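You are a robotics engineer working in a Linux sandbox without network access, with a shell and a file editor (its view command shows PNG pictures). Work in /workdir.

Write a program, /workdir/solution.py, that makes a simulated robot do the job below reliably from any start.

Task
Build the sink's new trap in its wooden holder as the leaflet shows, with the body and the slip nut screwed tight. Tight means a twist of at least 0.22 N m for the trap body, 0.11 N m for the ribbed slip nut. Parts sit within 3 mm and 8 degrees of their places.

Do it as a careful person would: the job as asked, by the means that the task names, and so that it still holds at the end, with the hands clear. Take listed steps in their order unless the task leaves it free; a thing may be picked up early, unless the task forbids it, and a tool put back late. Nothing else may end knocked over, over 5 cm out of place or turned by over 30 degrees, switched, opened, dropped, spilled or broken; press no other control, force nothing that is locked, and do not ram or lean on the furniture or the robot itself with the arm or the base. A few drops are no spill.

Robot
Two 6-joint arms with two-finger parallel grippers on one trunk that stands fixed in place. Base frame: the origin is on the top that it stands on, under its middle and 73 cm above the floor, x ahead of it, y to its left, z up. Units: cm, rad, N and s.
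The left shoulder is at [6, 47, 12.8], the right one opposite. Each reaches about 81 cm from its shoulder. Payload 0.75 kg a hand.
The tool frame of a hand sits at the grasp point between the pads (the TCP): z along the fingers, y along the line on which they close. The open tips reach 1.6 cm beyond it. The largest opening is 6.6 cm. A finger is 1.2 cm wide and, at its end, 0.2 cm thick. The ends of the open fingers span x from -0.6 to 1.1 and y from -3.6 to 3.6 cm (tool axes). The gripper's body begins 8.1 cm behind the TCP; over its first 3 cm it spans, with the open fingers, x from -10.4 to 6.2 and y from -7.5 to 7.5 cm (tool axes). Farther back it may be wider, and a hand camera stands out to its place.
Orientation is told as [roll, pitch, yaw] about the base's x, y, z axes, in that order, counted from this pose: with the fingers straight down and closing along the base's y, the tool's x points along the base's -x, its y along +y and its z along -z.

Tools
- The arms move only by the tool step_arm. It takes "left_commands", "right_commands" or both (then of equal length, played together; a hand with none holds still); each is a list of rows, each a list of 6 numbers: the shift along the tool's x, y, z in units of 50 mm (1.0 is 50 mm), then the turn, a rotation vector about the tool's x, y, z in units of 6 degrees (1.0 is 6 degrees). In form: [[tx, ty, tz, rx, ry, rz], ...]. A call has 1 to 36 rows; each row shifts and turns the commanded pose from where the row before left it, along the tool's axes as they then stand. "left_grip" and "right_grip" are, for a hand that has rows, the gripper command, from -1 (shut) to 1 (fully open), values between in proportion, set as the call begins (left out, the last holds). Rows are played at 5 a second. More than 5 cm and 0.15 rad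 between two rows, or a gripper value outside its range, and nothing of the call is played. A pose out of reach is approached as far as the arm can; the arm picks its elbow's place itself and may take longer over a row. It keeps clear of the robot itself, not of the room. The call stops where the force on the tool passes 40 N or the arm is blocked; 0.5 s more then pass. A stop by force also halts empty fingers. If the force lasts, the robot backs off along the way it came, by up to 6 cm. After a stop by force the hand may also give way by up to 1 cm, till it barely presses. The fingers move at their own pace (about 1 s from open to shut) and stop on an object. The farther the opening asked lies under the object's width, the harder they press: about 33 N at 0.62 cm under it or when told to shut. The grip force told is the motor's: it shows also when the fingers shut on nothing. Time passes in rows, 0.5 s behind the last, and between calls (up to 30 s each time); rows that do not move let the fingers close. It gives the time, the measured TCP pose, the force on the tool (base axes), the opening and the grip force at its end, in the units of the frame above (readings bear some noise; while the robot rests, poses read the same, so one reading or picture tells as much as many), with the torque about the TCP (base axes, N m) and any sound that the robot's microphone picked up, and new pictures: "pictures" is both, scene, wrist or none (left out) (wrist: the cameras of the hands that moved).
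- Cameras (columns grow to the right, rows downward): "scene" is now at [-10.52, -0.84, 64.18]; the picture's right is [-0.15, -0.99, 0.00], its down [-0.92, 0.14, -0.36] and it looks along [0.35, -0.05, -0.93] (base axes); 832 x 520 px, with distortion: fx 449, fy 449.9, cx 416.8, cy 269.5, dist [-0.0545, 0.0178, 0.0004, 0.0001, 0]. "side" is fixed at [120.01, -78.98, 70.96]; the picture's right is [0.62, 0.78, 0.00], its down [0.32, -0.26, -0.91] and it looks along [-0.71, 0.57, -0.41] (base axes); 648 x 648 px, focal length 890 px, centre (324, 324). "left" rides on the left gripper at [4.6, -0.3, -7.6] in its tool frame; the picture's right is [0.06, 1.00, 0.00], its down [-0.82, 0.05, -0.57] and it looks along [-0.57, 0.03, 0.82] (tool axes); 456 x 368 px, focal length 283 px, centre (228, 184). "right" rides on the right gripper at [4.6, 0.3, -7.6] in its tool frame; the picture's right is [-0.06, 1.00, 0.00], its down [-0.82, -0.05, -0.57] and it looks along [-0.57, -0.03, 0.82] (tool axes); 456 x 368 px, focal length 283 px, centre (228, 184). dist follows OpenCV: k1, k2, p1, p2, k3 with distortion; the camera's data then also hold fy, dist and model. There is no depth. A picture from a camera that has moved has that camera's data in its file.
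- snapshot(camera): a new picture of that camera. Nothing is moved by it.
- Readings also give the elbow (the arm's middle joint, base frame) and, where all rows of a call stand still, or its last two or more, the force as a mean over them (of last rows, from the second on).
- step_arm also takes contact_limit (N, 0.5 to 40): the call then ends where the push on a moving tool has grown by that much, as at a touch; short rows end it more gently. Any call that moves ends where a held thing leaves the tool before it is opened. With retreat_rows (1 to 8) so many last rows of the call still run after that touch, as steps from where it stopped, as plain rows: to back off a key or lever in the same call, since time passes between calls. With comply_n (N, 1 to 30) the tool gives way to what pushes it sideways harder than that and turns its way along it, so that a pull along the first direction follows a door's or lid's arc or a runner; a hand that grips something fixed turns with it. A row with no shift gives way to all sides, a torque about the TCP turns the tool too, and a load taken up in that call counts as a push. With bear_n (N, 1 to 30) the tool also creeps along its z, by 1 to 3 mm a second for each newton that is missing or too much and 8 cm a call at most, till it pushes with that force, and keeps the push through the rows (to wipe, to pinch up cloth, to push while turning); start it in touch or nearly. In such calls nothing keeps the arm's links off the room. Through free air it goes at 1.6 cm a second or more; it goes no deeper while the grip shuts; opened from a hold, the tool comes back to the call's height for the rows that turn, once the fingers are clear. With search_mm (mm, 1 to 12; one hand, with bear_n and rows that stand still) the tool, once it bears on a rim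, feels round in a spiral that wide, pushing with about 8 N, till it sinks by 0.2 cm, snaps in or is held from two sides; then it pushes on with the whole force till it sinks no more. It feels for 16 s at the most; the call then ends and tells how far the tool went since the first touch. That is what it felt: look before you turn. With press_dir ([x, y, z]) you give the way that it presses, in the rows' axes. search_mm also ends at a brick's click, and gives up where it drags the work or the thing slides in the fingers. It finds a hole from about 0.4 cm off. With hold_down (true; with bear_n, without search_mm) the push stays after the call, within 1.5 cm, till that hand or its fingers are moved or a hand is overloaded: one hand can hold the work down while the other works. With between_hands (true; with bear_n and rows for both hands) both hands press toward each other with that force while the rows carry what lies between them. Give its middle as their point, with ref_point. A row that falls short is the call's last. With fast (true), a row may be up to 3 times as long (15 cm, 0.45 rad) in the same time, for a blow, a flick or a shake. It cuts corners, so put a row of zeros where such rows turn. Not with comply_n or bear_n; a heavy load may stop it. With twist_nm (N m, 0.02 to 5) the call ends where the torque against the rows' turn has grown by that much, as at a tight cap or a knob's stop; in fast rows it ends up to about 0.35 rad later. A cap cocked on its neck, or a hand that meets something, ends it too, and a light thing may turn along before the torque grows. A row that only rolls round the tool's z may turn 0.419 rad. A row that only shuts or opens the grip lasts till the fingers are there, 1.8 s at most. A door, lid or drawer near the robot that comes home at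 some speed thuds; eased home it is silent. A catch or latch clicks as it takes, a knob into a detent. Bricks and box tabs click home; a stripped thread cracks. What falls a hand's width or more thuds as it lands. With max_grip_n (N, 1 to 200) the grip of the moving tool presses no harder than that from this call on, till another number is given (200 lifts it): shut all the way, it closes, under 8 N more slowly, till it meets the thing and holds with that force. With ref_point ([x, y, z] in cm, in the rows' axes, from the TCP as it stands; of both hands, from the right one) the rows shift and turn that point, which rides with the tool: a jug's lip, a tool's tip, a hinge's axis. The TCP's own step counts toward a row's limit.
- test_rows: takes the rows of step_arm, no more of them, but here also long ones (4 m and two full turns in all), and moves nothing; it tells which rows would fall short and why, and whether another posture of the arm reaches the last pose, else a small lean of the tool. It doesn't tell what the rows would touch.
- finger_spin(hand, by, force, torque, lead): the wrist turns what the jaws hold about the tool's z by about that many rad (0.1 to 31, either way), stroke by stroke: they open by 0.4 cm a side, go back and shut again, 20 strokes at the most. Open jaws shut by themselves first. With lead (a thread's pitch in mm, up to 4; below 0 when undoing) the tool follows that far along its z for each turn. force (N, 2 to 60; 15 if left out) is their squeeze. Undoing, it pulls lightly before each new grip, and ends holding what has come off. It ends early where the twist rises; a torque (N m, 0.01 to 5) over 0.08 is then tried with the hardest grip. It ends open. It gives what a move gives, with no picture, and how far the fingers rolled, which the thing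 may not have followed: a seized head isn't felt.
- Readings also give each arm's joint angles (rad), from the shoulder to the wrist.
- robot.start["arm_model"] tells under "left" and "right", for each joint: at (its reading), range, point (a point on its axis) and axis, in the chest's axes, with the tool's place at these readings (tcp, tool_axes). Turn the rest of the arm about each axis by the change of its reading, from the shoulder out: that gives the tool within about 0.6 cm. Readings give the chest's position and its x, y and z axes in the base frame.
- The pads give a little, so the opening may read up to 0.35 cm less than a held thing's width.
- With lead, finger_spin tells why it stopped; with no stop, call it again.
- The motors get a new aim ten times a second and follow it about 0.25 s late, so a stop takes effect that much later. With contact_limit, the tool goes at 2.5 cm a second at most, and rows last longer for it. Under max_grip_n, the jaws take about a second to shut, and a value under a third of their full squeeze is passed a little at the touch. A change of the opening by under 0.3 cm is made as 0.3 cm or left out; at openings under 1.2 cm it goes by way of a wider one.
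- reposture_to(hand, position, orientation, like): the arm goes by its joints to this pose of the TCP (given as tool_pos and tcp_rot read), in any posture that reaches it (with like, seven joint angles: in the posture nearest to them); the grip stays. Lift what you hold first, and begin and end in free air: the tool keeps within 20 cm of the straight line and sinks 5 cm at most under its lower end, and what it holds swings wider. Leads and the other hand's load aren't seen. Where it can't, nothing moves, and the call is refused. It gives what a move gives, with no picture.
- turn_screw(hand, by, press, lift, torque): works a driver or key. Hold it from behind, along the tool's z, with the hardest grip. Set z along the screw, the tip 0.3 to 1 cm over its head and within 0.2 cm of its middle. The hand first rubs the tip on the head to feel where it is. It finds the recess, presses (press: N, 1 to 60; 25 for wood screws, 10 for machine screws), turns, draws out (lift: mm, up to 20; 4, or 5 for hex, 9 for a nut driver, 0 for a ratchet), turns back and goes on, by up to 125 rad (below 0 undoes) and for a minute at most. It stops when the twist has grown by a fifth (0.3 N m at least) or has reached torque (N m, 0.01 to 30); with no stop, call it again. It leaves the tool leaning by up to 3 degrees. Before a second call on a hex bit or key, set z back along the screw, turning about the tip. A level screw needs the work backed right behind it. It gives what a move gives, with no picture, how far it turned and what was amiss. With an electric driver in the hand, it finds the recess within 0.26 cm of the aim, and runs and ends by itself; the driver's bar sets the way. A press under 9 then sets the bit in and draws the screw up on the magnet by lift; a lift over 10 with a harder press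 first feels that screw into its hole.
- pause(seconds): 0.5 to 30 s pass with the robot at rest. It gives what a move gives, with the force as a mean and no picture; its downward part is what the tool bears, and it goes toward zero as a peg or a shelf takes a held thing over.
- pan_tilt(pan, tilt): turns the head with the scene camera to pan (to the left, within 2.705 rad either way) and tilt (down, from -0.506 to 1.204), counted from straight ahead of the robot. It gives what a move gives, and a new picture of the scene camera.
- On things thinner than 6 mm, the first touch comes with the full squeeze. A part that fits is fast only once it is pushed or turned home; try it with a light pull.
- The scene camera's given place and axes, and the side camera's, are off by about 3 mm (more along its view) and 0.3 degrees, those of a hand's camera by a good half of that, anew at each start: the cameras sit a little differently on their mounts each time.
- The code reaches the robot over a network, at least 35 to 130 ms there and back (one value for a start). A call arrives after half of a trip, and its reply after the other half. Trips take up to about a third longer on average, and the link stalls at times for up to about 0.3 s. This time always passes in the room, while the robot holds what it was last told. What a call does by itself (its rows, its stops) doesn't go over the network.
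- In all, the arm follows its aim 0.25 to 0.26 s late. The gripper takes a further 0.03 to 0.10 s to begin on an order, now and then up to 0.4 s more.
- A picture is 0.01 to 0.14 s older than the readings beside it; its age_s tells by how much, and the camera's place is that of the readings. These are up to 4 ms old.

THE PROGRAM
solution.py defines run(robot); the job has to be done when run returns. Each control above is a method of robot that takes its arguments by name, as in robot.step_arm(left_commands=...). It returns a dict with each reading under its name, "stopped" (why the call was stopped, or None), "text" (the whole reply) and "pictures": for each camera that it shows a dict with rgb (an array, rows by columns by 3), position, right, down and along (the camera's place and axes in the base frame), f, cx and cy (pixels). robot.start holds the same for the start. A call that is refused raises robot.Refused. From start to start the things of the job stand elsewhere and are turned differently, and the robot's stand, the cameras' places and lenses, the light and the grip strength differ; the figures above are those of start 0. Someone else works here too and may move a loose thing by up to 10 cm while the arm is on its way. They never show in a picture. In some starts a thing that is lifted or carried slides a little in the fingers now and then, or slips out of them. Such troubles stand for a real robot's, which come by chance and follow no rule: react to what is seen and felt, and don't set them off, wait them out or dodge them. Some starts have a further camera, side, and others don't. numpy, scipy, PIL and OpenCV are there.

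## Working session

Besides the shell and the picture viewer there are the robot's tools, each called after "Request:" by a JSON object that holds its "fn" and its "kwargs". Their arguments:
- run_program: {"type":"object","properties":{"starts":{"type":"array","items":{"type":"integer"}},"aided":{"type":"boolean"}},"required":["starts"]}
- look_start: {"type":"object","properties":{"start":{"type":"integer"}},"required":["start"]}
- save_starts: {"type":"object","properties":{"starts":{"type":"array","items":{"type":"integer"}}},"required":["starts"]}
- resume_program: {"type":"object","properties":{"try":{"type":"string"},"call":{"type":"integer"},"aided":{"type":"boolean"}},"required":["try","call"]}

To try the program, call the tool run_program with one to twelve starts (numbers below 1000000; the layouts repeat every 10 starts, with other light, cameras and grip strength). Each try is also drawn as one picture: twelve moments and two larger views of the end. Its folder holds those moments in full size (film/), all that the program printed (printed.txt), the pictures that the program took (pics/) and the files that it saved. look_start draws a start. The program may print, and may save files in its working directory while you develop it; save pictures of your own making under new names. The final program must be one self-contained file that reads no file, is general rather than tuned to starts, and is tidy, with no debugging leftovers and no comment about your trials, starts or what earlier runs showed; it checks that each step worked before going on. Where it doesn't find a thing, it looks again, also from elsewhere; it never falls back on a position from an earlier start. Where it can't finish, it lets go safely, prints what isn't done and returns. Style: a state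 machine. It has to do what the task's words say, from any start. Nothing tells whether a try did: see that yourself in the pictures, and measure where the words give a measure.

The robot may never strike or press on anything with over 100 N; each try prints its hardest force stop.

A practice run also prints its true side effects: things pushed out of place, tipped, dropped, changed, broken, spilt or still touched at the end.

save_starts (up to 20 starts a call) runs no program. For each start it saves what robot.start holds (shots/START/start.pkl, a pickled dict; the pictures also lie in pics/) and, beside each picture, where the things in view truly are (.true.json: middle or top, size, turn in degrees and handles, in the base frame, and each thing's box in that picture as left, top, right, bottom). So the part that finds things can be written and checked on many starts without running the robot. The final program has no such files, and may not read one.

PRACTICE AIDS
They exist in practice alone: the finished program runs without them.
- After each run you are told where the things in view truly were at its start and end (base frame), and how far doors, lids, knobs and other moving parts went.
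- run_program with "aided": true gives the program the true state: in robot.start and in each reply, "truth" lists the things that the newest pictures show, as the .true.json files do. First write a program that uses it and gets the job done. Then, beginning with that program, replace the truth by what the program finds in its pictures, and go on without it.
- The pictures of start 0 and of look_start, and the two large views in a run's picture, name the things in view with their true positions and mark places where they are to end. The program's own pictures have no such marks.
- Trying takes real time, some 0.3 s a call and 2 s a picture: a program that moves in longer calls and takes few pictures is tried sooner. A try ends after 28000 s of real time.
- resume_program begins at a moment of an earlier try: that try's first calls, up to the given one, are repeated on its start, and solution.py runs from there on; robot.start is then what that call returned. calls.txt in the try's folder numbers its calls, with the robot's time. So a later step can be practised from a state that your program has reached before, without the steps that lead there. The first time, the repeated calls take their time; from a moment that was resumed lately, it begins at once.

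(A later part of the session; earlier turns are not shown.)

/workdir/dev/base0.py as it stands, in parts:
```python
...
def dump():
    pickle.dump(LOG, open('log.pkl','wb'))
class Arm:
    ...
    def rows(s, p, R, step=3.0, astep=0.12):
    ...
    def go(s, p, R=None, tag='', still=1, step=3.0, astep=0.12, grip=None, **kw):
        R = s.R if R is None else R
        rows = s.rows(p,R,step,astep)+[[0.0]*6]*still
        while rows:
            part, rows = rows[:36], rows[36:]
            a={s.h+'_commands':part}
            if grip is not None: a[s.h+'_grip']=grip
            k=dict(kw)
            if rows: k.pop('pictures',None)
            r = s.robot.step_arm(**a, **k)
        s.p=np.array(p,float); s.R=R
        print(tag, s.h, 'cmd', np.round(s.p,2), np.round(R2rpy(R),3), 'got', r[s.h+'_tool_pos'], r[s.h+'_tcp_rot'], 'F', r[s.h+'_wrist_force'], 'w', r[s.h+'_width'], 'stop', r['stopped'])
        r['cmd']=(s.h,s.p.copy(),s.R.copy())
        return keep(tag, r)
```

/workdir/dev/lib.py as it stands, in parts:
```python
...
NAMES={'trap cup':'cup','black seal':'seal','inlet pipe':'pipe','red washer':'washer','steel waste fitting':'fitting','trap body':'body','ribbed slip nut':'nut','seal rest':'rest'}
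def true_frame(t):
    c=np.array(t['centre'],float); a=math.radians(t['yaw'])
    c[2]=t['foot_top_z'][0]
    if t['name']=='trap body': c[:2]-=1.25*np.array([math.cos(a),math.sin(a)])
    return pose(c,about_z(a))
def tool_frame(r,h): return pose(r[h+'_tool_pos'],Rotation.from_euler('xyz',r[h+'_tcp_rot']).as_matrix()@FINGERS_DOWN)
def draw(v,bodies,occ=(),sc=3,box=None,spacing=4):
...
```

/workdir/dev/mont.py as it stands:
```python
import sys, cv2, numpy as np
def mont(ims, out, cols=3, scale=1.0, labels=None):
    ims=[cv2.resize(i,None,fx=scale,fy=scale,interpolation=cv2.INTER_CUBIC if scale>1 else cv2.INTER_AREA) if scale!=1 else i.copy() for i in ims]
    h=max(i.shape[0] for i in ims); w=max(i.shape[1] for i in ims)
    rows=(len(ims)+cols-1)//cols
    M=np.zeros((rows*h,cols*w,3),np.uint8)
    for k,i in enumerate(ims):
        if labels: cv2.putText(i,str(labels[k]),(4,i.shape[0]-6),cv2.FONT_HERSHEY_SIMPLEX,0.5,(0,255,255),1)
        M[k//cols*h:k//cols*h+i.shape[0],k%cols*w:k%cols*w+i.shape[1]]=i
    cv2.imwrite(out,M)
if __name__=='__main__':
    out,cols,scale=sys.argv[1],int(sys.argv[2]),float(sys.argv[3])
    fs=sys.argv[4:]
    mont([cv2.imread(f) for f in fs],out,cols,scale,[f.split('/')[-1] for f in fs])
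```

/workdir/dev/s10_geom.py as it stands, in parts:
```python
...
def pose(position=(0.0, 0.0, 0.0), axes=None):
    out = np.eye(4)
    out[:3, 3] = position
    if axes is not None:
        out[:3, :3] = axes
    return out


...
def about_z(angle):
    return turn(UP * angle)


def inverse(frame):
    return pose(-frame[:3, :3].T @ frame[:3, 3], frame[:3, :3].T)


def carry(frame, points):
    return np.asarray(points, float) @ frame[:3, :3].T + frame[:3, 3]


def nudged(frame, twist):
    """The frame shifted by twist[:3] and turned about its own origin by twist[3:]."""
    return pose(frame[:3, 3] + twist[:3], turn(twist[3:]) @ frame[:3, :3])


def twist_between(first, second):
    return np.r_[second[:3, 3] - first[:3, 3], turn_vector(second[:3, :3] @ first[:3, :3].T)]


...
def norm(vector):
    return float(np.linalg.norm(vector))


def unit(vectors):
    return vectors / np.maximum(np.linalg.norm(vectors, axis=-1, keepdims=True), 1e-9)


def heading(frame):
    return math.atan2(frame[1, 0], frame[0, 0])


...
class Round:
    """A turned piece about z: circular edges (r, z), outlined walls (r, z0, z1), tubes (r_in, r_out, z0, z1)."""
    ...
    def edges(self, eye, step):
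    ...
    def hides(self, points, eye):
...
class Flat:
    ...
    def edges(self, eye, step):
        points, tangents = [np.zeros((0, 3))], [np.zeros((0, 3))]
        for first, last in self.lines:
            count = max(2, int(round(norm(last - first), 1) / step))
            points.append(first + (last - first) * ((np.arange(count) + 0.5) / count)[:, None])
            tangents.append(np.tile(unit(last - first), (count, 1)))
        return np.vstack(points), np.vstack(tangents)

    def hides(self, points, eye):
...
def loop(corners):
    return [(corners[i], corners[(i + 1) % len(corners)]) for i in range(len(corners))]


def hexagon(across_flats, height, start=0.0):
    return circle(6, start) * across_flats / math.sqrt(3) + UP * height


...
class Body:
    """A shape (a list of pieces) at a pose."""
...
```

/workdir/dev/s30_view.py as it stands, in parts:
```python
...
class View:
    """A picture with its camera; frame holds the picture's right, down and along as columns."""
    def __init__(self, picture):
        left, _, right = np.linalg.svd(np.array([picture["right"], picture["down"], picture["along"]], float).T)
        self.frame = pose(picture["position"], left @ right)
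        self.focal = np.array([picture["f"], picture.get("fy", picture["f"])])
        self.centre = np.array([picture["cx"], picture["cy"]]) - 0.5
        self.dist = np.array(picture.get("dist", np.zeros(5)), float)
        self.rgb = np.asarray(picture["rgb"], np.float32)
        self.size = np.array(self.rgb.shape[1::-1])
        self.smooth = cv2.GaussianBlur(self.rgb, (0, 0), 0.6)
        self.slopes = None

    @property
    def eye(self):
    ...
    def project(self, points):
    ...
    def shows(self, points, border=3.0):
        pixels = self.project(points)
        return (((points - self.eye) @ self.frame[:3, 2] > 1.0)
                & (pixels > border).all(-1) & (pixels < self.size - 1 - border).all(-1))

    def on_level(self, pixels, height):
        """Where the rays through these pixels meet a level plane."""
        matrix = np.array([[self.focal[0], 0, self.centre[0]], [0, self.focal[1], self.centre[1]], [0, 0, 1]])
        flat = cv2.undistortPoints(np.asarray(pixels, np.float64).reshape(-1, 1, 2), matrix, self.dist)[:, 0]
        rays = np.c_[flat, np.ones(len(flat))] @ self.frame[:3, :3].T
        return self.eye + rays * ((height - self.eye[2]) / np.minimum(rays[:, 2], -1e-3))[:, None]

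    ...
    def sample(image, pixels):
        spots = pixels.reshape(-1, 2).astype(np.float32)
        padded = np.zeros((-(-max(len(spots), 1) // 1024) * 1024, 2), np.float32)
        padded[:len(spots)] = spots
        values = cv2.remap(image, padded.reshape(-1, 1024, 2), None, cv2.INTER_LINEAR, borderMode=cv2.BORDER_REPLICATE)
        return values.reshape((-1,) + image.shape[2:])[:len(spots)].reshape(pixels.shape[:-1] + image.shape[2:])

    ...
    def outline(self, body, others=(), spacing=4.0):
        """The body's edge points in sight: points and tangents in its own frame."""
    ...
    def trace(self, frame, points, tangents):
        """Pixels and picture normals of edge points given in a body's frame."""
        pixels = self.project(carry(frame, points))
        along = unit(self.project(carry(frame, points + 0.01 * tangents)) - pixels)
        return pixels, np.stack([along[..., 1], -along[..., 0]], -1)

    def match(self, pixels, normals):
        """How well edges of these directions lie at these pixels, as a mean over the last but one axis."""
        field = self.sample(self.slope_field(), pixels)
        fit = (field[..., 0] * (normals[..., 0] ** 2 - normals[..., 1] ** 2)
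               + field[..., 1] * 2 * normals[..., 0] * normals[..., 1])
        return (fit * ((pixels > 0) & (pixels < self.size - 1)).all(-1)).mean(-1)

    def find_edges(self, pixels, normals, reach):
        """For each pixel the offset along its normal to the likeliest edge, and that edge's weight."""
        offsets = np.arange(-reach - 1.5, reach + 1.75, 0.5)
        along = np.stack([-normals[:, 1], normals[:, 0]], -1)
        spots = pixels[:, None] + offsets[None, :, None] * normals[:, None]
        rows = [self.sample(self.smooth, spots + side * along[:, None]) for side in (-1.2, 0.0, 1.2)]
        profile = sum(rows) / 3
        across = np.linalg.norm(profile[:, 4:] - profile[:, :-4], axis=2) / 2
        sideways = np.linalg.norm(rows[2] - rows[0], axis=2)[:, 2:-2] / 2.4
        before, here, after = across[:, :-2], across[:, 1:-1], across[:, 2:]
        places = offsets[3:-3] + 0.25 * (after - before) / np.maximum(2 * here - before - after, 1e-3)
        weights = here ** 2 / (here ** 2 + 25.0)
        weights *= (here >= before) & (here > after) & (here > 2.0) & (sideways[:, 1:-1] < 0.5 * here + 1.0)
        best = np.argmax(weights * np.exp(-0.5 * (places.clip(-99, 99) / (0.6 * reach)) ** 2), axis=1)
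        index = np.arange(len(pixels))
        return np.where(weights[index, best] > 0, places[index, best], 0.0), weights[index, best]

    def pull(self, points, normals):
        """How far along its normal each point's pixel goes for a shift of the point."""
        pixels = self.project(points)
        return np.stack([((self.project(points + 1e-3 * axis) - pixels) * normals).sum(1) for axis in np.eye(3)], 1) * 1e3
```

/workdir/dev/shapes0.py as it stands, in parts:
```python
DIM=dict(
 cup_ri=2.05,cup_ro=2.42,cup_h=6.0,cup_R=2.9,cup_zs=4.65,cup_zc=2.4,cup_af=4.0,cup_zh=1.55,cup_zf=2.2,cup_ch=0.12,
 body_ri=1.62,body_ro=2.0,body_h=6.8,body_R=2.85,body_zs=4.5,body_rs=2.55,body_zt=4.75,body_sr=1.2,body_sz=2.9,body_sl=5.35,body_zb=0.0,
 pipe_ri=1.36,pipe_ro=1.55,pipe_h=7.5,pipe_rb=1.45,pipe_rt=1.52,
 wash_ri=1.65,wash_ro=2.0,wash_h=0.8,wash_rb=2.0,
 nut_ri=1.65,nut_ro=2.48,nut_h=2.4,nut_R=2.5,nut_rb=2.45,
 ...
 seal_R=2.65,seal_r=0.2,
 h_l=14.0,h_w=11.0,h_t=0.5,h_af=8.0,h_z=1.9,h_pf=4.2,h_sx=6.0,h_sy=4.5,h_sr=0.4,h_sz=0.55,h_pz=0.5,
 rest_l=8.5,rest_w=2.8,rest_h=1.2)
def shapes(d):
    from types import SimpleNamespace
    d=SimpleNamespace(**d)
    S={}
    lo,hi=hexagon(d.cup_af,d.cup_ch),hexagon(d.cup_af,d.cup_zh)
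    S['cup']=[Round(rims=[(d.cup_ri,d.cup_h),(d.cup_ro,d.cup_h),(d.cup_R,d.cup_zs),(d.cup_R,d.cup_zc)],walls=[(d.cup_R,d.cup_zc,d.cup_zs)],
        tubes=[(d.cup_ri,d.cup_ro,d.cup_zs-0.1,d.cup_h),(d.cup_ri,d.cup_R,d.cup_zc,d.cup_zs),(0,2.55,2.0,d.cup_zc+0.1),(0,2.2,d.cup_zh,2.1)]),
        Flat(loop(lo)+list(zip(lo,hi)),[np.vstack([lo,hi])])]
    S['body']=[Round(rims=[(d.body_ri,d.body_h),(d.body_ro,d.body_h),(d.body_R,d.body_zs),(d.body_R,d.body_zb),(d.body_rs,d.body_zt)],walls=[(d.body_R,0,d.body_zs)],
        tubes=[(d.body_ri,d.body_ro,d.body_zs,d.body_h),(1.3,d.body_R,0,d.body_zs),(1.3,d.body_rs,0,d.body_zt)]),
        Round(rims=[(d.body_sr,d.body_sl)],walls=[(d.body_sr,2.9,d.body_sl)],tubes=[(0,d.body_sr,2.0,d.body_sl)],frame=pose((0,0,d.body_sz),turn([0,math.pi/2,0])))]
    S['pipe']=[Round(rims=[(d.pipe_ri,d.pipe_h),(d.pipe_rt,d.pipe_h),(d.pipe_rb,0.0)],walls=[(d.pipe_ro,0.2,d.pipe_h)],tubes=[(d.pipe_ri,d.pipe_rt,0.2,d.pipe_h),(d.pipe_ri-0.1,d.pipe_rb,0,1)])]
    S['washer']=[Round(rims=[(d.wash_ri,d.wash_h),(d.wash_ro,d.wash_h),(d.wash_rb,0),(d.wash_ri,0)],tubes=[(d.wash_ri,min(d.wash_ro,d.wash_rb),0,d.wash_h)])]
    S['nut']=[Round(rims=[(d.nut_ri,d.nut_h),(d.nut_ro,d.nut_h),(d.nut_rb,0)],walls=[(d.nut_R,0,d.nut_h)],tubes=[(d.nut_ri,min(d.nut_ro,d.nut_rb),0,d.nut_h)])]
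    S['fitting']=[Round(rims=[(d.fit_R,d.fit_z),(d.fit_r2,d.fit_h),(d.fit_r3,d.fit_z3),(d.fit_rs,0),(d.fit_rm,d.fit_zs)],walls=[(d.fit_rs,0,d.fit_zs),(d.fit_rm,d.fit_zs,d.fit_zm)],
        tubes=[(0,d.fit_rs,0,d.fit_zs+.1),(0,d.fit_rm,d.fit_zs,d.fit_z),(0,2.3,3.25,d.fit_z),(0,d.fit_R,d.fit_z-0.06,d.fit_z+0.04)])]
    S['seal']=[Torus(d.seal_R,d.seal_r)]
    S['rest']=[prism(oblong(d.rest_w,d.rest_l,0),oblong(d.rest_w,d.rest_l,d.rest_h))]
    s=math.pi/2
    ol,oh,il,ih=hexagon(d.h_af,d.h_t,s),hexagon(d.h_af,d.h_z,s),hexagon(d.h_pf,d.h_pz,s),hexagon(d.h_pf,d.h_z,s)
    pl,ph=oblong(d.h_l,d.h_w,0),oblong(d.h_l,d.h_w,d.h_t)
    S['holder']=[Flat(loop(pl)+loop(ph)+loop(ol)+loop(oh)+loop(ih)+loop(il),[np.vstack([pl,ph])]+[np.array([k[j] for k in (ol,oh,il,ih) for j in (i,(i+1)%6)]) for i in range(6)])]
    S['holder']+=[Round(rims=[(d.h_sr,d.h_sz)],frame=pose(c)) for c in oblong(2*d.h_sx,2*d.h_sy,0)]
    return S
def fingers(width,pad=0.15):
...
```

```bash
cd /workdir/dev && sed -i "s/        print(tag, s.h,/        say(tag, s.h,/" base0.py && cat >> base0.py <<'EOF'
_f=open('log.txt','w')
def say(*a): print(*a,file=_f,flush=True)
EOF
cat > c2.py <<'EOF'
from lib import *
import time
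S=shapes(DIM)
def measure(v,b,allb,reach,spacing=4):
    P,T=v.outline(b,allb,spacing)
    if len(P)<8: return None
    px,n=v.trace(b.frame,P,T); o,w=v.find_edges(px,n,reach)
    return P,T,px,n,o,w
def fitcam(v,B,occ,free=(),reaches=(6,4,3,2,2,1.5),sig=(1,1,1,.06,.06,.06)):
    f0=v.frame.copy()
    for reach in reaches:
        m=6+3*len(free); H=np.zeros((m,m)); g=np.zeros(m); rows=[];tot=0;good=0
        for b in B:
            M=measure(v,b,B+occ,reach)
            if M is None: continue
            P,T,px,n,o,w=M; W=carry(b.frame,P); G=v.pull(W,n)
            J=np.zeros((len(P),m)); J[:,:3]=-G; J[:,3:6]=-np.cross(W-v.eye,G)
            if b in free:
                k=6+3*free.index(b); J[:,k:k+2]=G[:,:2]; J[:,k+2]=np.cross(W-b.frame[:3,3],G)[:,2]
            rows.append((J,o,w)); tot+=len(P); good+=((w>0)&(abs(o)<0.8)).sum()
        if not rows: return 0,0,None
        J,o,w=[np.concatenate(x) for x in zip(*rows)]
        x=np.zeros(m); pri=np.r_[1/np.array(sig)**2,np.ones(m-6)]; x0=np.r_[twist_between(v.frame,f0),np.zeros(m-6)]
        for it in range(4):
            r=o-J@x; ww=w/(1+(r/(0.3*reach))**2)**2
            H=J.T@(J*ww[:,None])+np.diag(pri); x=np.linalg.solve(H,J.T@(ww*o)+pri*x0)
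        v.frame=nudged(v.frame,x[:6])
        for i,b in enumerate(free): b.frame=nudged(b.frame,np.r_[x[6+3*i:8+3*i],0,0,0,x[8+3*i]])
    return good/tot,tot,np.linalg.inv(H)[:6,:6]
def coarse(v,B,occ):
    f0=v.frame.copy(); best=(-1,None)
    PT=[(b,)+v.outline(b,B+occ,8) for b in B]; PT=[x for x in PT if len(x[1])]
    if not PT: return
    W=np.vstack([carry(b.frame,P) for b,P,T in PT]); TW=np.vstack([T@b.frame[:3,:3].T for b,P,T in PT])
    px,n=v.trace(np.eye(4),W,TW)
    Jx=[]
    for k in range(3):
        v.frame=nudged(f0,np.r_[0,0,0,f0[:3,k]*0.01]); Jx.append((v.project(W)-px)/0.01)
    v.frame=f0
    a=np.arange(-0.13,0.131,0.008); G=np.array([(x,y,z) for x in a for y in a for z in np.arange(-0.06,0.061,0.02)])
    sc=v.match(px+np.einsum('gk,knd->gnd',G,np.array(Jx)).astype(np.float32),n)
    v.frame=nudged(f0,np.r_[0,0,0,f0[:3,:3]@G[np.argmax(sc)]])
def find_holder(v):
    c=v.smooth; m=((c[...,0]>1.25*c[...,1]*0.95)&(c[...,1]>1.25*c[...,2])).astype(np.uint8)
    n,lab,st,cen=cv2.connectedComponentsWithStats(m)
    best=None
    for i in range(1,n):
        p=v.on_level([cen[i]],1.0)[0]
        if 0<p[0]<28 and abs(p[1])<20 and (best is None or st[i,4]>best[0]): best=(st[i,4],p)
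    return best[1]*[1,1,0]
if __name__=='__main__':
    DIM.update(h_l=15.0,h_sx=6.5,h_pf=4.4,h_af=8.2); S=shapes(DIM)
    out=[]
    for s in (0,3,6,7):
        L=pickle.load(open(f'/workdir/runs/005_start{s}/log.pkl','rb'))
        TT={}
        for tag,r in L:
            for t in r.get('truth',[]):
                if t['name'] in NAMES: TT[NAMES[t['name']]]=t
        B=[Body(n,S[n],true_frame(t)) for n,t in TT.items()]
        v=View(dict(L)['scene']['pictures']['scene']); f0=v.frame.copy()
        print(s,'scene',fitcam(v,B,[],sig=(.3,.3,.3,.005,.005,.005))[:2],np.round(twist_between(f0,v.frame),4))
        Hd=Body('holder',S['holder'],pose(find_holder(v),about_z(math.pi/2))); B.append(Hd)
        print(fitcam(v,B,[],free=[Hd],reaches=(6,6,4,4,3,2,2),sig=(.01,.01,.01,.0001,.0001,.0001))[:2],Hd.frame[:3,3],heading(Hd.frame))
        views=[('scene',v,None,None,[])]
        for tag,r in L:
            if tag!='v': continue
            h=r['cmd'][0]; v=View(r['pictures'][h]); f0=v.frame.copy(); T=tool_frame(r,h)
            mount=inverse(T)@f0
            occ=[Body('f',fingers(6.6,0.3),T)]
            coarse(v,B,occ); 
            for k in range(2):
                occ[0].frame=v.frame@inverse(mount)
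                q,tot,C=fitcam(v,B,occ)
            occ[0].frame=v.frame@inverse(mount)
            if q>0.35: views.append((h,v,f0,{k:x for k,x in r.items() if k!='pictures'},occ))
            v.slopes=None
            out.append((s,h,round(q,2),tot))
        pickle.dump((s,[(b.name,b.frame) for b in B],[(h,v.frame,f0,r,v.rgb.astype(np.uint8),v.focal,v.centre,v.dist,[o.frame for o in occ]) for h,v,f0,r,occ in views]),open(f'/workdir/v/views{s}.pkl','wb'))
        print([o[2] for o in out if o[0]==s])
EOF
time python3 c2.py
```

```text
0 scene (np.float64(0.7254545454545455), 550) [-0.0731 -0.0326  0.0692 -0.0026  0.0007  0.0051]
(np.float64(0.5808383233532934), 835) [ 8.47994927 -9.26411804  0.        ] 1.5732209366010788
[np.float64(0.45), np.float64(0.61), np.float64(0.4), np.float64(0.51), np.float64(0.55), np.float64(0.36), np.float64(0.53), np.float64(0.53), np.float64(0.68), np.float64(0.52), np.float64(0.54), np.float64(0.48), np.float64(0.45), np.float64(0.41), np.float64(0.51), np.float64(0.52), np.float64(0.72), np.float64(0.67), np.float64(0.51), np.float64(0.51), np.float64(0.63), np.float64(0.48), np.float64(0.35), np.float64(0.55), np.float64(0.48), np.float64(0.6), np.float64(0.43), np.float64(0.48), np.float64(0.39), np.float64(0.38), np.float64(0.51), np.float64(0.42), np.float64(0.4), np.float64(0.52), np.float64(0.52), np.float64(0.48), np.float64(0.52), np.float64(0.63), np.float64(0.5), np.float64(0.57), np.float64(0.69), np.float64(0.38), np.float64(0.55), np.float64(0.38)]
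3 scene (np.float64(0.6626794258373205), 418) [ 4.400e-02 -1.178e-01 -2.277e-01  1.000e-04  4.000e-04  1.300e-03]
(np.float64(0.6548956661316212), 623) [15.90098022  4.99928736  0.        ] 1.5692639339941405
[np.float64(0.57), np.float64(0.58), np.float64(0.49), np.float64(0.49), np.float64(0.34), np.float64(0.49), np.float64(0.53), np.float64(0.59), np.float64(0.55), np.float64(0.6), np.float64(0.51), np.float64(0.42), np.float64(0.33), np.float64(0.51), np.float64(0.48), np.float64(0.59), np.float64(0.48), np.float64(0.39), np.float64(0.5), np.float64(0.61), np.float64(0.54), np.float64(0.41), np.float64(0.7), np.float64(0.53), np.float64(0.61), np.float64(0.59), np.float64(0.6), np.float64(0.6), np.float64(0.63), np.float64(0.59), np.float64(0.68), np.float64(0.58), np.float64(0.62), np.float64(0.61), np.float64(0.51), np.float64(0.8), np.float64(0.61), np.float64(0.77), np.float64(0.66), np.float64(0.61), np.float64(0.56), np.float64(0.57), np.float64(0.77), np.float64(0.61)]
6 scene (np.float64(0.7586206896551724), 493) [-0.2406 -0.024   0.2621  0.0019  0.0024 -0.0021]
(np.float64(0.6993288590604027), 745) [8.88377496 9.97207763 0.        ] 1.5822936408609747
[np.float64(0.64), np.float64(0.71), np.float64(0.6), np.float64(0.5), np.float64(0.55), np.float64(0.43), np.float64(0.58), np.float64(0.65), np.float64(0.51), np.float64(0.62), np.float64(0.52), np.float64(0.58), np.float64(0.52), np.float64(0.48), np.float64(0.42), np.float64(0.57), np.float64(0.54), np.float64(0.6), np.float64(0.41), np.float64(0.59), np.float64(0.71), np.float64(0.44), np.float64(0.71), np.float64(0.79), np.float64(0.68), np.float64(0.78), np.float64(0.71), np.float64(0.67), np.float64(0.51), np.float64(0.67), np.float64(0.56), np.float64(0.51), np.float64(0.51), np.float64(0.45), np.float64(0.65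), np.float64(0.62), np.float64(0.53), np.float64(0.53), np.float64(0.87), np.float64(0.63), np.float64(0.67), np.float64(0.59), np.float64(0.6), np.float64(0.7)]
7 scene (np.float64(0.7345132743362832), 452) [ 0.2226 -0.0441  0.0363 -0.0006 -0.003   0.0024]
(np.float64(0.6511627906976745), 688) [13.41478098 -5.04151891  0.        ] 1.5693884243233485
[np.float64(0.48), np.float64(0.52), 0, np.float64(0.76), np.float64(0.48), np.float64(0.52), np.float64(0.8), np.float64(0.45), np.float64(0.5), np.float64(0.41), np.float64(0.4), np.float64(0.42), np.float64(0.45), np.float64(0.51), np.float64(0.51), np.float64(0.38), np.float64(0.52), np.float64(0.38), np.float64(0.39), np.float64(0.43), np.float64(0.42), np.float64(0.58), np.float64(0.46), np.float64(0.39), np.float64(0.52), np.float64(0.49), np.float64(0.4), np.float64(0.39), np.float64(0.6), np.float64(0.44), np.float64(0.6), np.float64(0.51), np.float64(0.48), np.float64(0.46), np.float64(0.5), np.float64(0.5), np.float64(0.39), np.float64(0.59), np.float64(0.72), np.float64(0.42), np.float64(0.45), np.float64(0.45), np.float64(0.45), np.float64(0.48)]
real	1m4.783s
user	1m3.336s
sys	0m2.335s
```

```bash
cd /workdir/dev && cat > c3.py <<'EOF'
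from c2 import *
import scipy.sparse as sp, scipy.sparse.linalg as spl, os
def mkview(fr,rgb,f,c,d):
    v=View(dict(right=fr[:3,0],down=fr[:3,1],along=fr[:3,2],position=fr[:3,3],f=f[0],fy=f[1],cx=c[0]+.5,cy=c[1]+.5,dist=d,rgb=rgb)); return v
def load(suffix=''):
    scenes=[]
    for s in (0,3,6,7):
        s,Bs,Vs=pickle.load(open(f'/workdir/v/views{s}{suffix}.pkl','rb'))
        scenes.append((s,[Body(n,None,f) for n,f in Bs],[dict(h=h,v=mkview(fr,rgb,f,c,d),f0=f0,r=r,occ=o) for h,fr,f0,r,rgb,f,c,d,o in Vs]))
    return scenes
def outline_idx(v,b,allb,spacing=4):
    step=spacing*norm(b.frame[:3,3]+2*b.frame[:3,2]-v.eye)/v.focal[0]
    P,T=b.edges(v.eye,step); W=carry(b.frame,P); al=T@b.frame[:3,:3].T
    keep=v.shows(W)&(np.abs((unit(W-v.eye)*al).sum(1))<0.96)
    for o in [b]+[o for o in allb if o is not b]:
        if keep.any(): keep[keep]=~o.hides(W[keep],v.eye)
    return P,T,keep,step
PRE={'cup':'cup_','body':'body_','pipe':'pipe_','washer':'wash_','nut':'nut_','fitting':'fit_','seal':'seal_','rest':'rest_','holder':'h_'}
if __name__=='__main__':
    DIM.update(h_l=15.0,h_sx=6.5,h_pf=4.4,h_af=8.2)
    if os.path.exists('dim.json'): DIM.update(json.load(open('dim.json')))
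    scenes=load('b' if os.path.exists('/workdir/v/views0b.pkl') else '')
    fixed={'cup_h','body_h','pipe_h','body_zb','cup_zf','rest_h','nut_h','wash_h'}
    keys=[k for k in DIM if k not in fixed]
    truth={(s,b.name):f for s,Bs,_ in load() for b in Bs for f in [b.frame.copy()]}
    FG=fingers(6.6,0.3)
    for reach in [float(x) for x in sys.argv[1:]]:
        S=shapes(DIM); eps=1e-4
        Sd={k:shapes({**DIM,k:DIM[k]+eps}) for k in keys}
        col=len(keys)+4; I=[];Jc=[];V=[];O=[];Wt=[];row=0; pri=[1/0.15**2]*len(keys)+[1,1,1,1]; x0=[0]*col; stats={}
        upd=[]
        for s,Bs,Vs in scenes:
            bc={}
            for b in Bs:
                b.pieces=S[b.name]; bc[b.name]=col; col+=3; tw=twist_between(b.frame,truth[s,b.name])
                pri+=[1,1,1] if b.name=='holder' else [1/0.005**2]*2+[1/0.002**2]; x0+=[0,0,0] if b.name=='holder' else [tw[0],tw[1],tw[5]]
            for d in Vs:
                v=d['v']; vc=col; col+=6; pri+=[1,1,1,100,100,100]; x0+=[0]*6; d['c']=vc
                occ=[Body('f',FG,f) for f in d['occ']]+[Body('pole',[Round(tubes=[(0,5.2,0,9),(0,3,0,40)])],np.eye(4))]
                for b in Bs:
                    if not v.shows(b.frame[:3,3]+UP*2,-60): continue
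                    P,T,keep,step=outline_idx(v,b,Bs+occ)
                    if keep.sum()<8: continue
                    px,n=v.trace(b.frame,P[keep],T[keep]); o,w=v.find_edges(px,n,reach)
                    W=carry(b.frame,P[keep]); G=v.pull(W,n); m=len(W)
                    st=stats.setdefault(b.name,[0,0]); st[0]+=m; st[1]+=((w>0)&(abs(o)<0.7)).sum()
                    cols=[(vc+i,-G[:,i]) for i in range(3)]+[(vc+3+i,-np.cross(W-v.eye,G)[:,i]) for i in range(3)]
                    cols+=[(bc[b.name],G[:,0]),(bc[b.name]+1,G[:,1]),(bc[b.name]+2,np.cross(W-b.frame[:3,3],G)[:,2])]
                    la=v.sample(v.smooth,px+(o+1.5)[:,None]*n).mean(1); lb=v.sample(v.smooth,px+(o-1.5)[:,None]*n).mean(1)
                    cols.append((len(keys),(la-lb)/(la+lb+1)))
                    if d['h']!='scene':
                        q=(px-v.centre)/v.focal
                        cols.append((len(keys)+1,(q*n).sum(1)))
                        cols.append((len(keys)+2,(q*n).sum(1)*(q*q).sum(1)))
                    for ki,k in enumerate(keys):
                        if k.startswith(PRE[b.name]):
                            P2,_=Body('',Sd[k][b.name],b.frame).edges(v.eye,step)
                            if len(P2)==len(P): cols.append((ki,(((P2-P)[keep]@b.frame[:3,:3].T)*G).sum(1)/eps))
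                    for c,val in cols: I.append(row+np.arange(m)); Jc.append(np.full(m,c)); V.append(val)
                    O.append(o); Wt.append(w); row+=m
            upd.append(bc)
        J=sp.csr_matrix((np.concatenate(V),(np.concatenate(I),np.concatenate(Jc))),shape=(row,col)); o=np.concatenate(O); w=np.concatenate(Wt)
        pri=np.array(pri,float); x0=np.array(x0,float); x=np.zeros(col); pri[len(keys)+1:len(keys)+3]=1e6 if reach>1.6 else 1e-2
        for it in range(5):
            r=o-J@x; ww=w/(1+(r/(0.3*reach))**2)**2
            H=(J.T@sp.diags(ww)@J).toarray()+np.diag(pri); x=np.linalg.solve(H,J.T@(ww*o)+pri*x0)
        for ki,k in enumerate(keys): DIM[k]+=x[ki]
        C=np.linalg.inv(H)
        for (s,Bs,Vs),bc in zip(scenes,upd):
            for b in Bs: c=bc[b.name]; b.frame=nudged(b.frame,np.r_[x[c:c+2],0,0,0,x[c+2]])
            for d in Vs:
                old=d['v'].frame; c=d['c']; d['v'].frame=nudged(old,x[c:c+6]); d['occ']=[d['v'].frame@inverse(old)@f for f in d['occ']]; d['r'] and d['r'].update(C=C[c:c+6,c:c+6])
        print(reach,'rms',np.sqrt((ww*r*r).sum()/ww.sum()).round(3),'bias,f,k1',x[len(keys):len(keys)+3].round(3),{k:round(float(b/a),2) for k,(a,b) in stats.items()})
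    print({k:round(float(v),3) for k,v in DIM.items()})
    json.dump({k:float(v) for k,v in DIM.items()},open('dim.json','w'))
    for s,Bs,Vs in scenes:
        print(s,[(b.frame[:2,3].round(3),round(heading(b.frame),4)) for b in Bs if b.name=='holder'])
        pickle.dump((s,[(b.name,b.frame) for b in Bs],[(d['h'],d['v'].frame,d['f0'],d['r'],d['v'].rgb.astype(np.uint8),d['v'].focal,d['v'].centre,d['v'].dist,d['occ']) for d in Vs]),open(f'/workdir/v/views{s}b.pkl','wb'))
EOF
time python3 c3.py 5 4 4 3 3 2 2 1.5
```

```text
5.0 rms 0.561 bias,f,k1 [-0.382 -0.     0.   ] {'cup': 0.63, 'seal': 0.6, 'pipe': 0.35, 'fitting': 0.48, 'body': 0.5, 'nut': 0.49, 'rest': 0.61, 'holder': 0.42, 'washer': 0.55}
4.0 rms 0.431 bias,f,k1 [-0.536 -0.    -0.   ] {'cup': 0.71, 'seal': 0.74, 'pipe': 0.43, 'fitting': 0.59, 'body': 0.65, 'nut': 0.58, 'rest': 0.7, 'holder': 0.55, 'washer': 0.59}
4.0 rms 0.404 bias,f,k1 [-0.557 -0.    -0.   ] {'cup': 0.72, 'seal': 0.77, 'pipe': 0.5, 'fitting': 0.64, 'body': 0.72, 'nut': 0.64, 'rest': 0.73, 'holder': 0.65, 'washer': 0.64}
3.0 rms 0.321 bias,f,k1 [-0.561 -0.    -0.   ] {'cup': 0.73, 'seal': 0.78, 'pipe': 0.6, 'fitting': 0.7, 'body': 0.75, 'nut': 0.65, 'rest': 0.73, 'holder': 0.68, 'washer': 0.68}
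3.0 rms 0.317 bias,f,k1 [-0.537 -0.    -0.   ] {'cup': 0.73, 'seal': 0.81, 'pipe': 0.67, 'fitting': 0.7, 'body': 0.76, 'nut': 0.66, 'rest': 0.75, 'holder': 0.69, 'washer': 0.74}
2.0 rms 0.243 bias,f,k1 [-0.545 -0.    -0.   ] {'cup': 0.74, 'seal': 0.81, 'pipe': 0.69, 'fitting': 0.7, 'body': 0.77, 'nut': 0.67, 'rest': 0.76, 'holder': 0.7, 'washer': 0.77}
2.0 rms 0.24 bias,f,k1 [-0.546 -0.    -0.   ] {'cup': 0.73, 'seal': 0.82, 'pipe': 0.7, 'fitting': 0.68, 'body': 0.76, 'nut': 0.67, 'rest': 0.75, 'holder': 0.71, 'washer': 0.77}
1.5 rms 0.2 bias,f,k1 [-0.525 -0.092 -0.166] {'cup': 0.73, 'seal': 0.82, 'pipe': 0.72, 'fitting': 0.68, 'body': 0.77, 'nut': 0.67, 'rest': 0.75, 'holder': 0.73, 'washer': 0.77}
{'cup_ri': 2.103, 'cup_ro': 2.454, 'cup_h': 6.0, 'cup_R': 2.898, 'cup_zs': 4.599, 'cup_zc': 2.387, 'cup_af': 4.478, 'cup_zh': 1.55, 'cup_zf': 2.2, 'cup_ch': 0.539, 'body_ri': 1.647, 'body_ro': 2.051, 'body_h': 6.8, 'body_R': 2.89, 'body_zs': 4.314, 'body_rs': 2.587, 'body_zt': 4.635, 'body_sr': 1.291, 'body_sz': 2.719, 'body_sl': 5.392, 'body_zb': 0.0, 'pipe_ri': 1.34, 'pipe_ro': 1.604, 'pipe_h': 7.5, 'pipe_rb': 1.568, 'pipe_rt': 1.587, 'wash_ri': 1.675, 'wash_ro': 2.032, 'wash_h': 0.8, 'wash_rb': 2.023, 'nut_ri': 1.658, 'nut_ro': 2.418, 'nut_h': 2.4, 'nut_R': 2.577, 'nut_rb': 2.587, 'fit_R': 2.737, 'fit_z': 3.861, 'fit_r2': 2.22, 'fit_r3': 1.97, 'fit_h': 3.839, 'fit_z3': 3.707, 'fit_rs': 1.283, 'fit_zs': 1.555, 'fit_rm': 1.869, 'fit_zm': 2.9, 'seal_R': 2.692, 'seal_r': 0.237, 'h_l': 14.918, 'h_w': 11.437, 'h_t': 0.559, 'h_af': 8.397, 'h_z': 2.018, 'h_pf': 4.489, 'h_sx': 6.293, 'h_sy': 4.548, 'h_sr': 0.455, 'h_sz': 0.593, 'h_pz': 0.432, 'rest_l': 8.471, 'rest_w': 2.747, 'rest_h': 1.2}
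0 [(array([ 8.989, -9.81 ]), 1.5687)]
3 [(array([16.006,  4.992]), 1.5691)]
6 [(array([8.999, 9.976]), 1.5711)]
7 [(array([13.971, -5.003]), 1.5723)]
real	1m3.204s
user	1m1.953s
sys	0m2.103s
```

```bash
cd /workdir/dev && cat > c4.py <<'EOF'
from c3 import *
DIM.update(json.load(open('dim.json'))); S=shapes(DIM)
scenes=load('b'); ims=[]
name=sys.argv[1]; N=int(sys.argv[2]); half=int(sys.argv[3]); sc=int(sys.argv[4])
c=[]
for s,Bs,Vs in scenes:
    for b in Bs: b.pieces=S[b.name]
    for d in Vs[1:]:
        b=[b for b in Bs if b.name==name][0]; occ=[Body('f',fingers(6.6,.3),f) for f in d['occ']]
        P,T=d['v'].outline(b,Bs+occ); c.append((len(P),s,Bs,d,b,occ))
c.sort(key=lambda x:-x[0])
for n,s,Bs,d,b,occ in c[:N*4:4]:
    v=d['v']; u=v.project(b.frame[:3,3]+UP*(1 if name in('holder','washer','seal','nut') else 3)).astype(int).clip(half,v.size-half)
    ims.append(draw(v,Bs,occ,sc,(u[0]-half,u[1]-half,u[0]+half,u[1]+half)))
mont(ims,'/workdir/v/a.png',N if N<=4 else 3)
EOF
python3 c4.py holder 3 130 2
```

```text
(no output)
```

View /workdir/v/a.png

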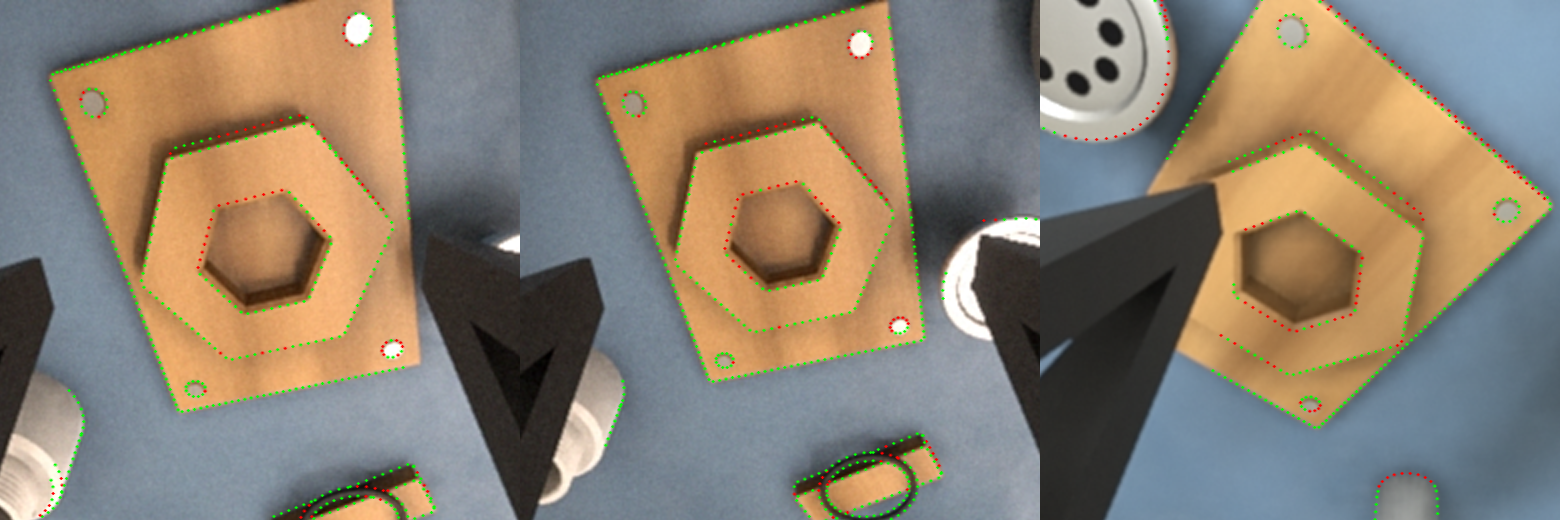

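```bash
cd /workdir/dev && python3 - <<'EOF'
import re,json
s=open('shapes0.py').read()
s=s.replace("h_pz=0.5,","h_pz=0.5,h_pi=4.2,h_zi=1.85,")
s=s.replace("ol,oh,il,ih=hexagon(d.h_af,d.h_t,s),hexagon(d.h_af,d.h_z,s),hexagon(d.h_pf,d.h_pz,s),hexagon(d.h_pf,d.h_z,s)","ol,oh,il,ih=hexagon(d.h_af,d.h_t,s),hexagon(d.h_af,d.h_z,s),hexagon(d.h_pi,d.h_t,s),hexagon(d.h_pf,d.h_z,s); im=hexagon(d.h_pi,d.h_zi,s)")
s=s.replace("loop(ih)+loop(il)","loop(ih)+loop(im)+loop(il)").replace("(ol,oh,il,ih) for j","(ol,oh,il,ih,im) for j")
open('shapes0.py','w').write(s)
d=json.load(open('dim.json')); d.update(h_l=15.0,h_w=11.5,cup_af=4.0,cup_ch=0.1,h_pf=4.5,h_pi=4.2,h_zi=1.85); json.dump(d,open('dim.json','w'))
s=open('s30_view.py').read()
s=s.replace("""        self.slopes = None

""","""        self.light = cv2.GaussianBlur(255 * (self.rgb / 255) ** 2.2, (0, 0), 0.6)
        self.slopes = None

""",1)
s=s.replace("""        rows = [self.sample(self.smooth, spots""","""        rows = [self.sample(self.light, spots""")
s=s.replace("""        weights = here ** 2 / (here ** 2 + 25.0)
        weights *= (here >= before) & (here > after) & (here > 2.0) & (sideways[:, 1:-1] < 0.5 * here + 1.0)
""","""        gain = 2.2 * ((profile[:, 3:-3].mean(2) + 1.0) / 255) ** 0.545
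        strength = here / gain
        weights = strength ** 2 / (strength ** 2 + 25.0)
        weights *= (here >= before) & (here > after) & (strength > 2.0) & (sideways[:, 1:-1] < 0.5 * here + gain)
""")
open('s30_view.py','w').write(s)
s=open('c2.py').read()
s=s.replace("DIM.update(h_l=15.0,h_sx=6.5,h_pf=4.4,h_af=8.2); S=shapes(DIM)","DIM.update(json.load(open('dim.json'))); S=shapes(DIM)")
s=s.replace("pose(find_holder(v),","pose({0:(9,-10,0),3:(16,5,0),6:(9,10,0),7:(14,-5,0)}[s],").replace("if q>0.35:","if q>0.55:").replace("round(q,2)","round(float(q),2)").replace("reaches=(6,6,4,4,3,2,2),sig","reaches=(2,2,1.5),sig")
open('c2.py','w').write(s)
EOF
rm -f ../v/views*b.pkl; python3 c2.py && python3 c3.py 3 2 2 1.5 1.5
```

```text
0 scene (np.float64(0.7904761904761904), 525) [-0.0419 -0.0674  0.0993 -0.0019  0.0014  0.0046]
(np.float64(0.7060931899641577), 837) [ 8.94012343 -9.96713401  0.        ] 1.5704277155677302
[0.76, 0.62, 0.77, 0.76, 0.74, 0.74, 0.72, 0.79, 0.77, 0.76, 0.64, 0.53, 0.79, 0.76, 0.78, 0.81, 0.79, 0.79, 0.79, 0.84, 0.69, 0.69, 0.71, 0.79, 0.7, 0.78, 0.77, 0.78, 0.72, 0.78, 0.81, 0.85, 0.73, 0.69, 0.79, 0.79, 0.78, 0.76, 0.8, 0.8, 0.91, 0.76, 0.88, 0.73]
3 scene (np.float64(0.6989795918367347), 392) [ 6.970e-02 -6.840e-02 -2.575e-01 -2.000e-04  6.000e-04  1.400e-03]
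(np.float64(0.7549019607843137), 612) [15.95252147  5.00007975  0.        ] 1.5700506497078683
[0.82, 0.86, 0.74, 0.53, 0.37, 0.9, 0.84, 0.69, 0.76, 0.75, 0.45, 0.7, 0.8, 0.74, 0.78, 0.82, 0.76, 0.86, 0.73, 0.81, 0.83, 0.44, 0.76, 0.82, 0.8, 0.83, 0.73, 0.76, 0.79, 0.81, 0.79, 0.78, 0.77, 0.81, 0.73, 0.77, 0.75, 0.83, 0.81, 0.81, 0.77, 0.8, 0.82, 0.81]
6 scene (np.float64(0.788135593220339), 472) [-0.2009 -0.0591  0.268   0.0028  0.0028 -0.0031]
(np.float64(0.7543624161073825), 745) [8.9499792  9.99732528 0.        ] 1.5732696539569864
[0.7, 0.81, 0.81, 0.79, 0.81, 0.71, 0.74, 0.76, 0.83, 0.75, 0.83, 0.82, 0.75, 0.62, 0.69, 0.82, 0.81, 0.73, 0.43, 0.74, 0.77, 0.77, 0.84, 0.9, 0.89, 0.86, 0.85, 0.82, 0.8, 0.8, 0.83, 0.84, 0.85, 0.78, 0.87, 0.84, 0.85, 0.83, 0.9, 0.88, 0.86, 0.86, 0.88, 0.84]
7 scene (np.float64(0.7777777777777778), 432) [ 0.1844  0.0271  0.0242 -0.0013 -0.0034  0.0017]
(np.float64(0.750373692077728), 669) [13.95122416 -4.97468238  0.        ] 1.5694926851590578
[0.75, 0.82, 0.0, 0.93, 0.75, 0.67, 0.91, 0.84, 0.66, 0.78, 0.75, 0.79, 0.81, 0.87, 0.83, 0.73, 0.84, 0.8, 0.43, 0.7, 0.63, 0.86, 0.79, 0.73, 0.83, 0.8, 0.83, 0.8, 0.92, 0.83, 0.85, 0.8, 0.85, 0.83, 0.64, 0.59, 0.79, 0.88, 0.82, 0.82, 0.83, 0.78, 0.86, 0.53]
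3.0 rms 0.284 bias,f,k1 [-0.211  0.    -0.   ] {'cup': 0.76, 'seal': 0.83, 'pipe': 0.74, 'fitting': 0.68, 'body': 0.78, 'nut': 0.71, 'rest': 0.75, 'holder': 0.76, 'washer': 0.78}
2.0 rms 0.224 bias,f,k1 [-0.233  0.    -0.   ] {'cup': 0.79, 'seal': 0.86, 'pipe': 0.8, 'fitting': 0.72, 'body': 0.82, 'nut': 0.74, 'rest': 0.81, 'holder': 0.81, 'washer': 0.8}
2.0 rms 0.224 bias,f,k1 [-0.236  0.    -0.   ] {'cup': 0.79, 'seal': 0.86, 'pipe': 0.79, 'fitting': 0.71, 'body': 0.81, 'nut': 0.73, 'rest': 0.81, 'holder': 0.81, 'washer': 0.8}
1.5 rms 0.189 bias,f,k1 [-0.243 -0.01  -0.098] {'cup': 0.79, 'seal': 0.86, 'pipe': 0.79, 'fitting': 0.71, 'body': 0.81, 'nut': 0.73, 'rest': 0.81, 'holder': 0.81, 'washer': 0.8}
1.5 rms 0.189 bias,f,k1 [-0.246 -0.012 -0.094] {'cup': 0.78, 'seal': 0.85, 'pipe': 0.79, 'fitting': 0.7, 'body': 0.8, 'nut': 0.72, 'rest': 0.81, 'holder': 0.81, 'washer': 0.79}
{'cup_ri': 2.101, 'cup_ro': 2.456, 'cup_h': 6.0, 'cup_R': 2.903, 'cup_zs': 4.6, 'cup_zc': 2.385, 'cup_af': 4.21, 'cup_zh': 1.55, 'cup_zf': 2.2, 'cup_ch': 0.456, 'body_ri': 1.668, 'body_ro': 2.054, 'body_h': 6.8, 'body_R': 2.895, 'body_zs': 4.315, 'body_rs': 2.589, 'body_zt': 4.63, 'body_sr': 1.297, 'body_sz': 2.731, 'body_sl': 5.4, 'body_zb': 0.0, 'pipe_ri': 1.339, 'pipe_ro': 1.602, 'pipe_h': 7.5, 'pipe_rb': 1.544, 'pipe_rt': 1.597, 'wash_ri': 1.686, 'wash_ro': 2.03, 'wash_h': 0.8, 'wash_rb': 2.027, 'nut_ri': 1.658, 'nut_ro': 2.415, 'nut_h': 2.4, 'nut_R': 2.582, 'nut_rb': 2.591, 'fit_R': 2.728, 'fit_z': 3.897, 'fit_r2': 2.22, 'fit_r3': 1.97, 'fit_h': 3.839, 'fit_z3': 3.707, 'fit_rs': 1.276, 'fit_zs': 1.564, 'fit_rm': 1.865, 'fit_zm': 2.9, 'seal_R': 2.697, 'seal_r': 0.241, 'h_l': 14.909, 'h_w': 11.426, 'h_t': 0.559, 'h_af': 8.401, 'h_z': 2.022, 'h_pf': 4.488, 'h_sx': 6.291, 'h_sy': 4.551, 'h_sr': 0.453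, 'h_sz': 0.604, 'h_pz': 0.432, 'h_pi': 4.15, 'h_zi': 1.786, 'rest_l': 8.464, 'rest_w': 2.737, 'rest_h': 1.2}
0 [(array([ 8.991, -9.999]), 1.569)]
3 [(array([16.001,  4.994]), 1.5695)]
6 [(array([9.   , 9.973]), 1.571)]
7 [(array([13.977, -4.994]), 1.5717)]
```

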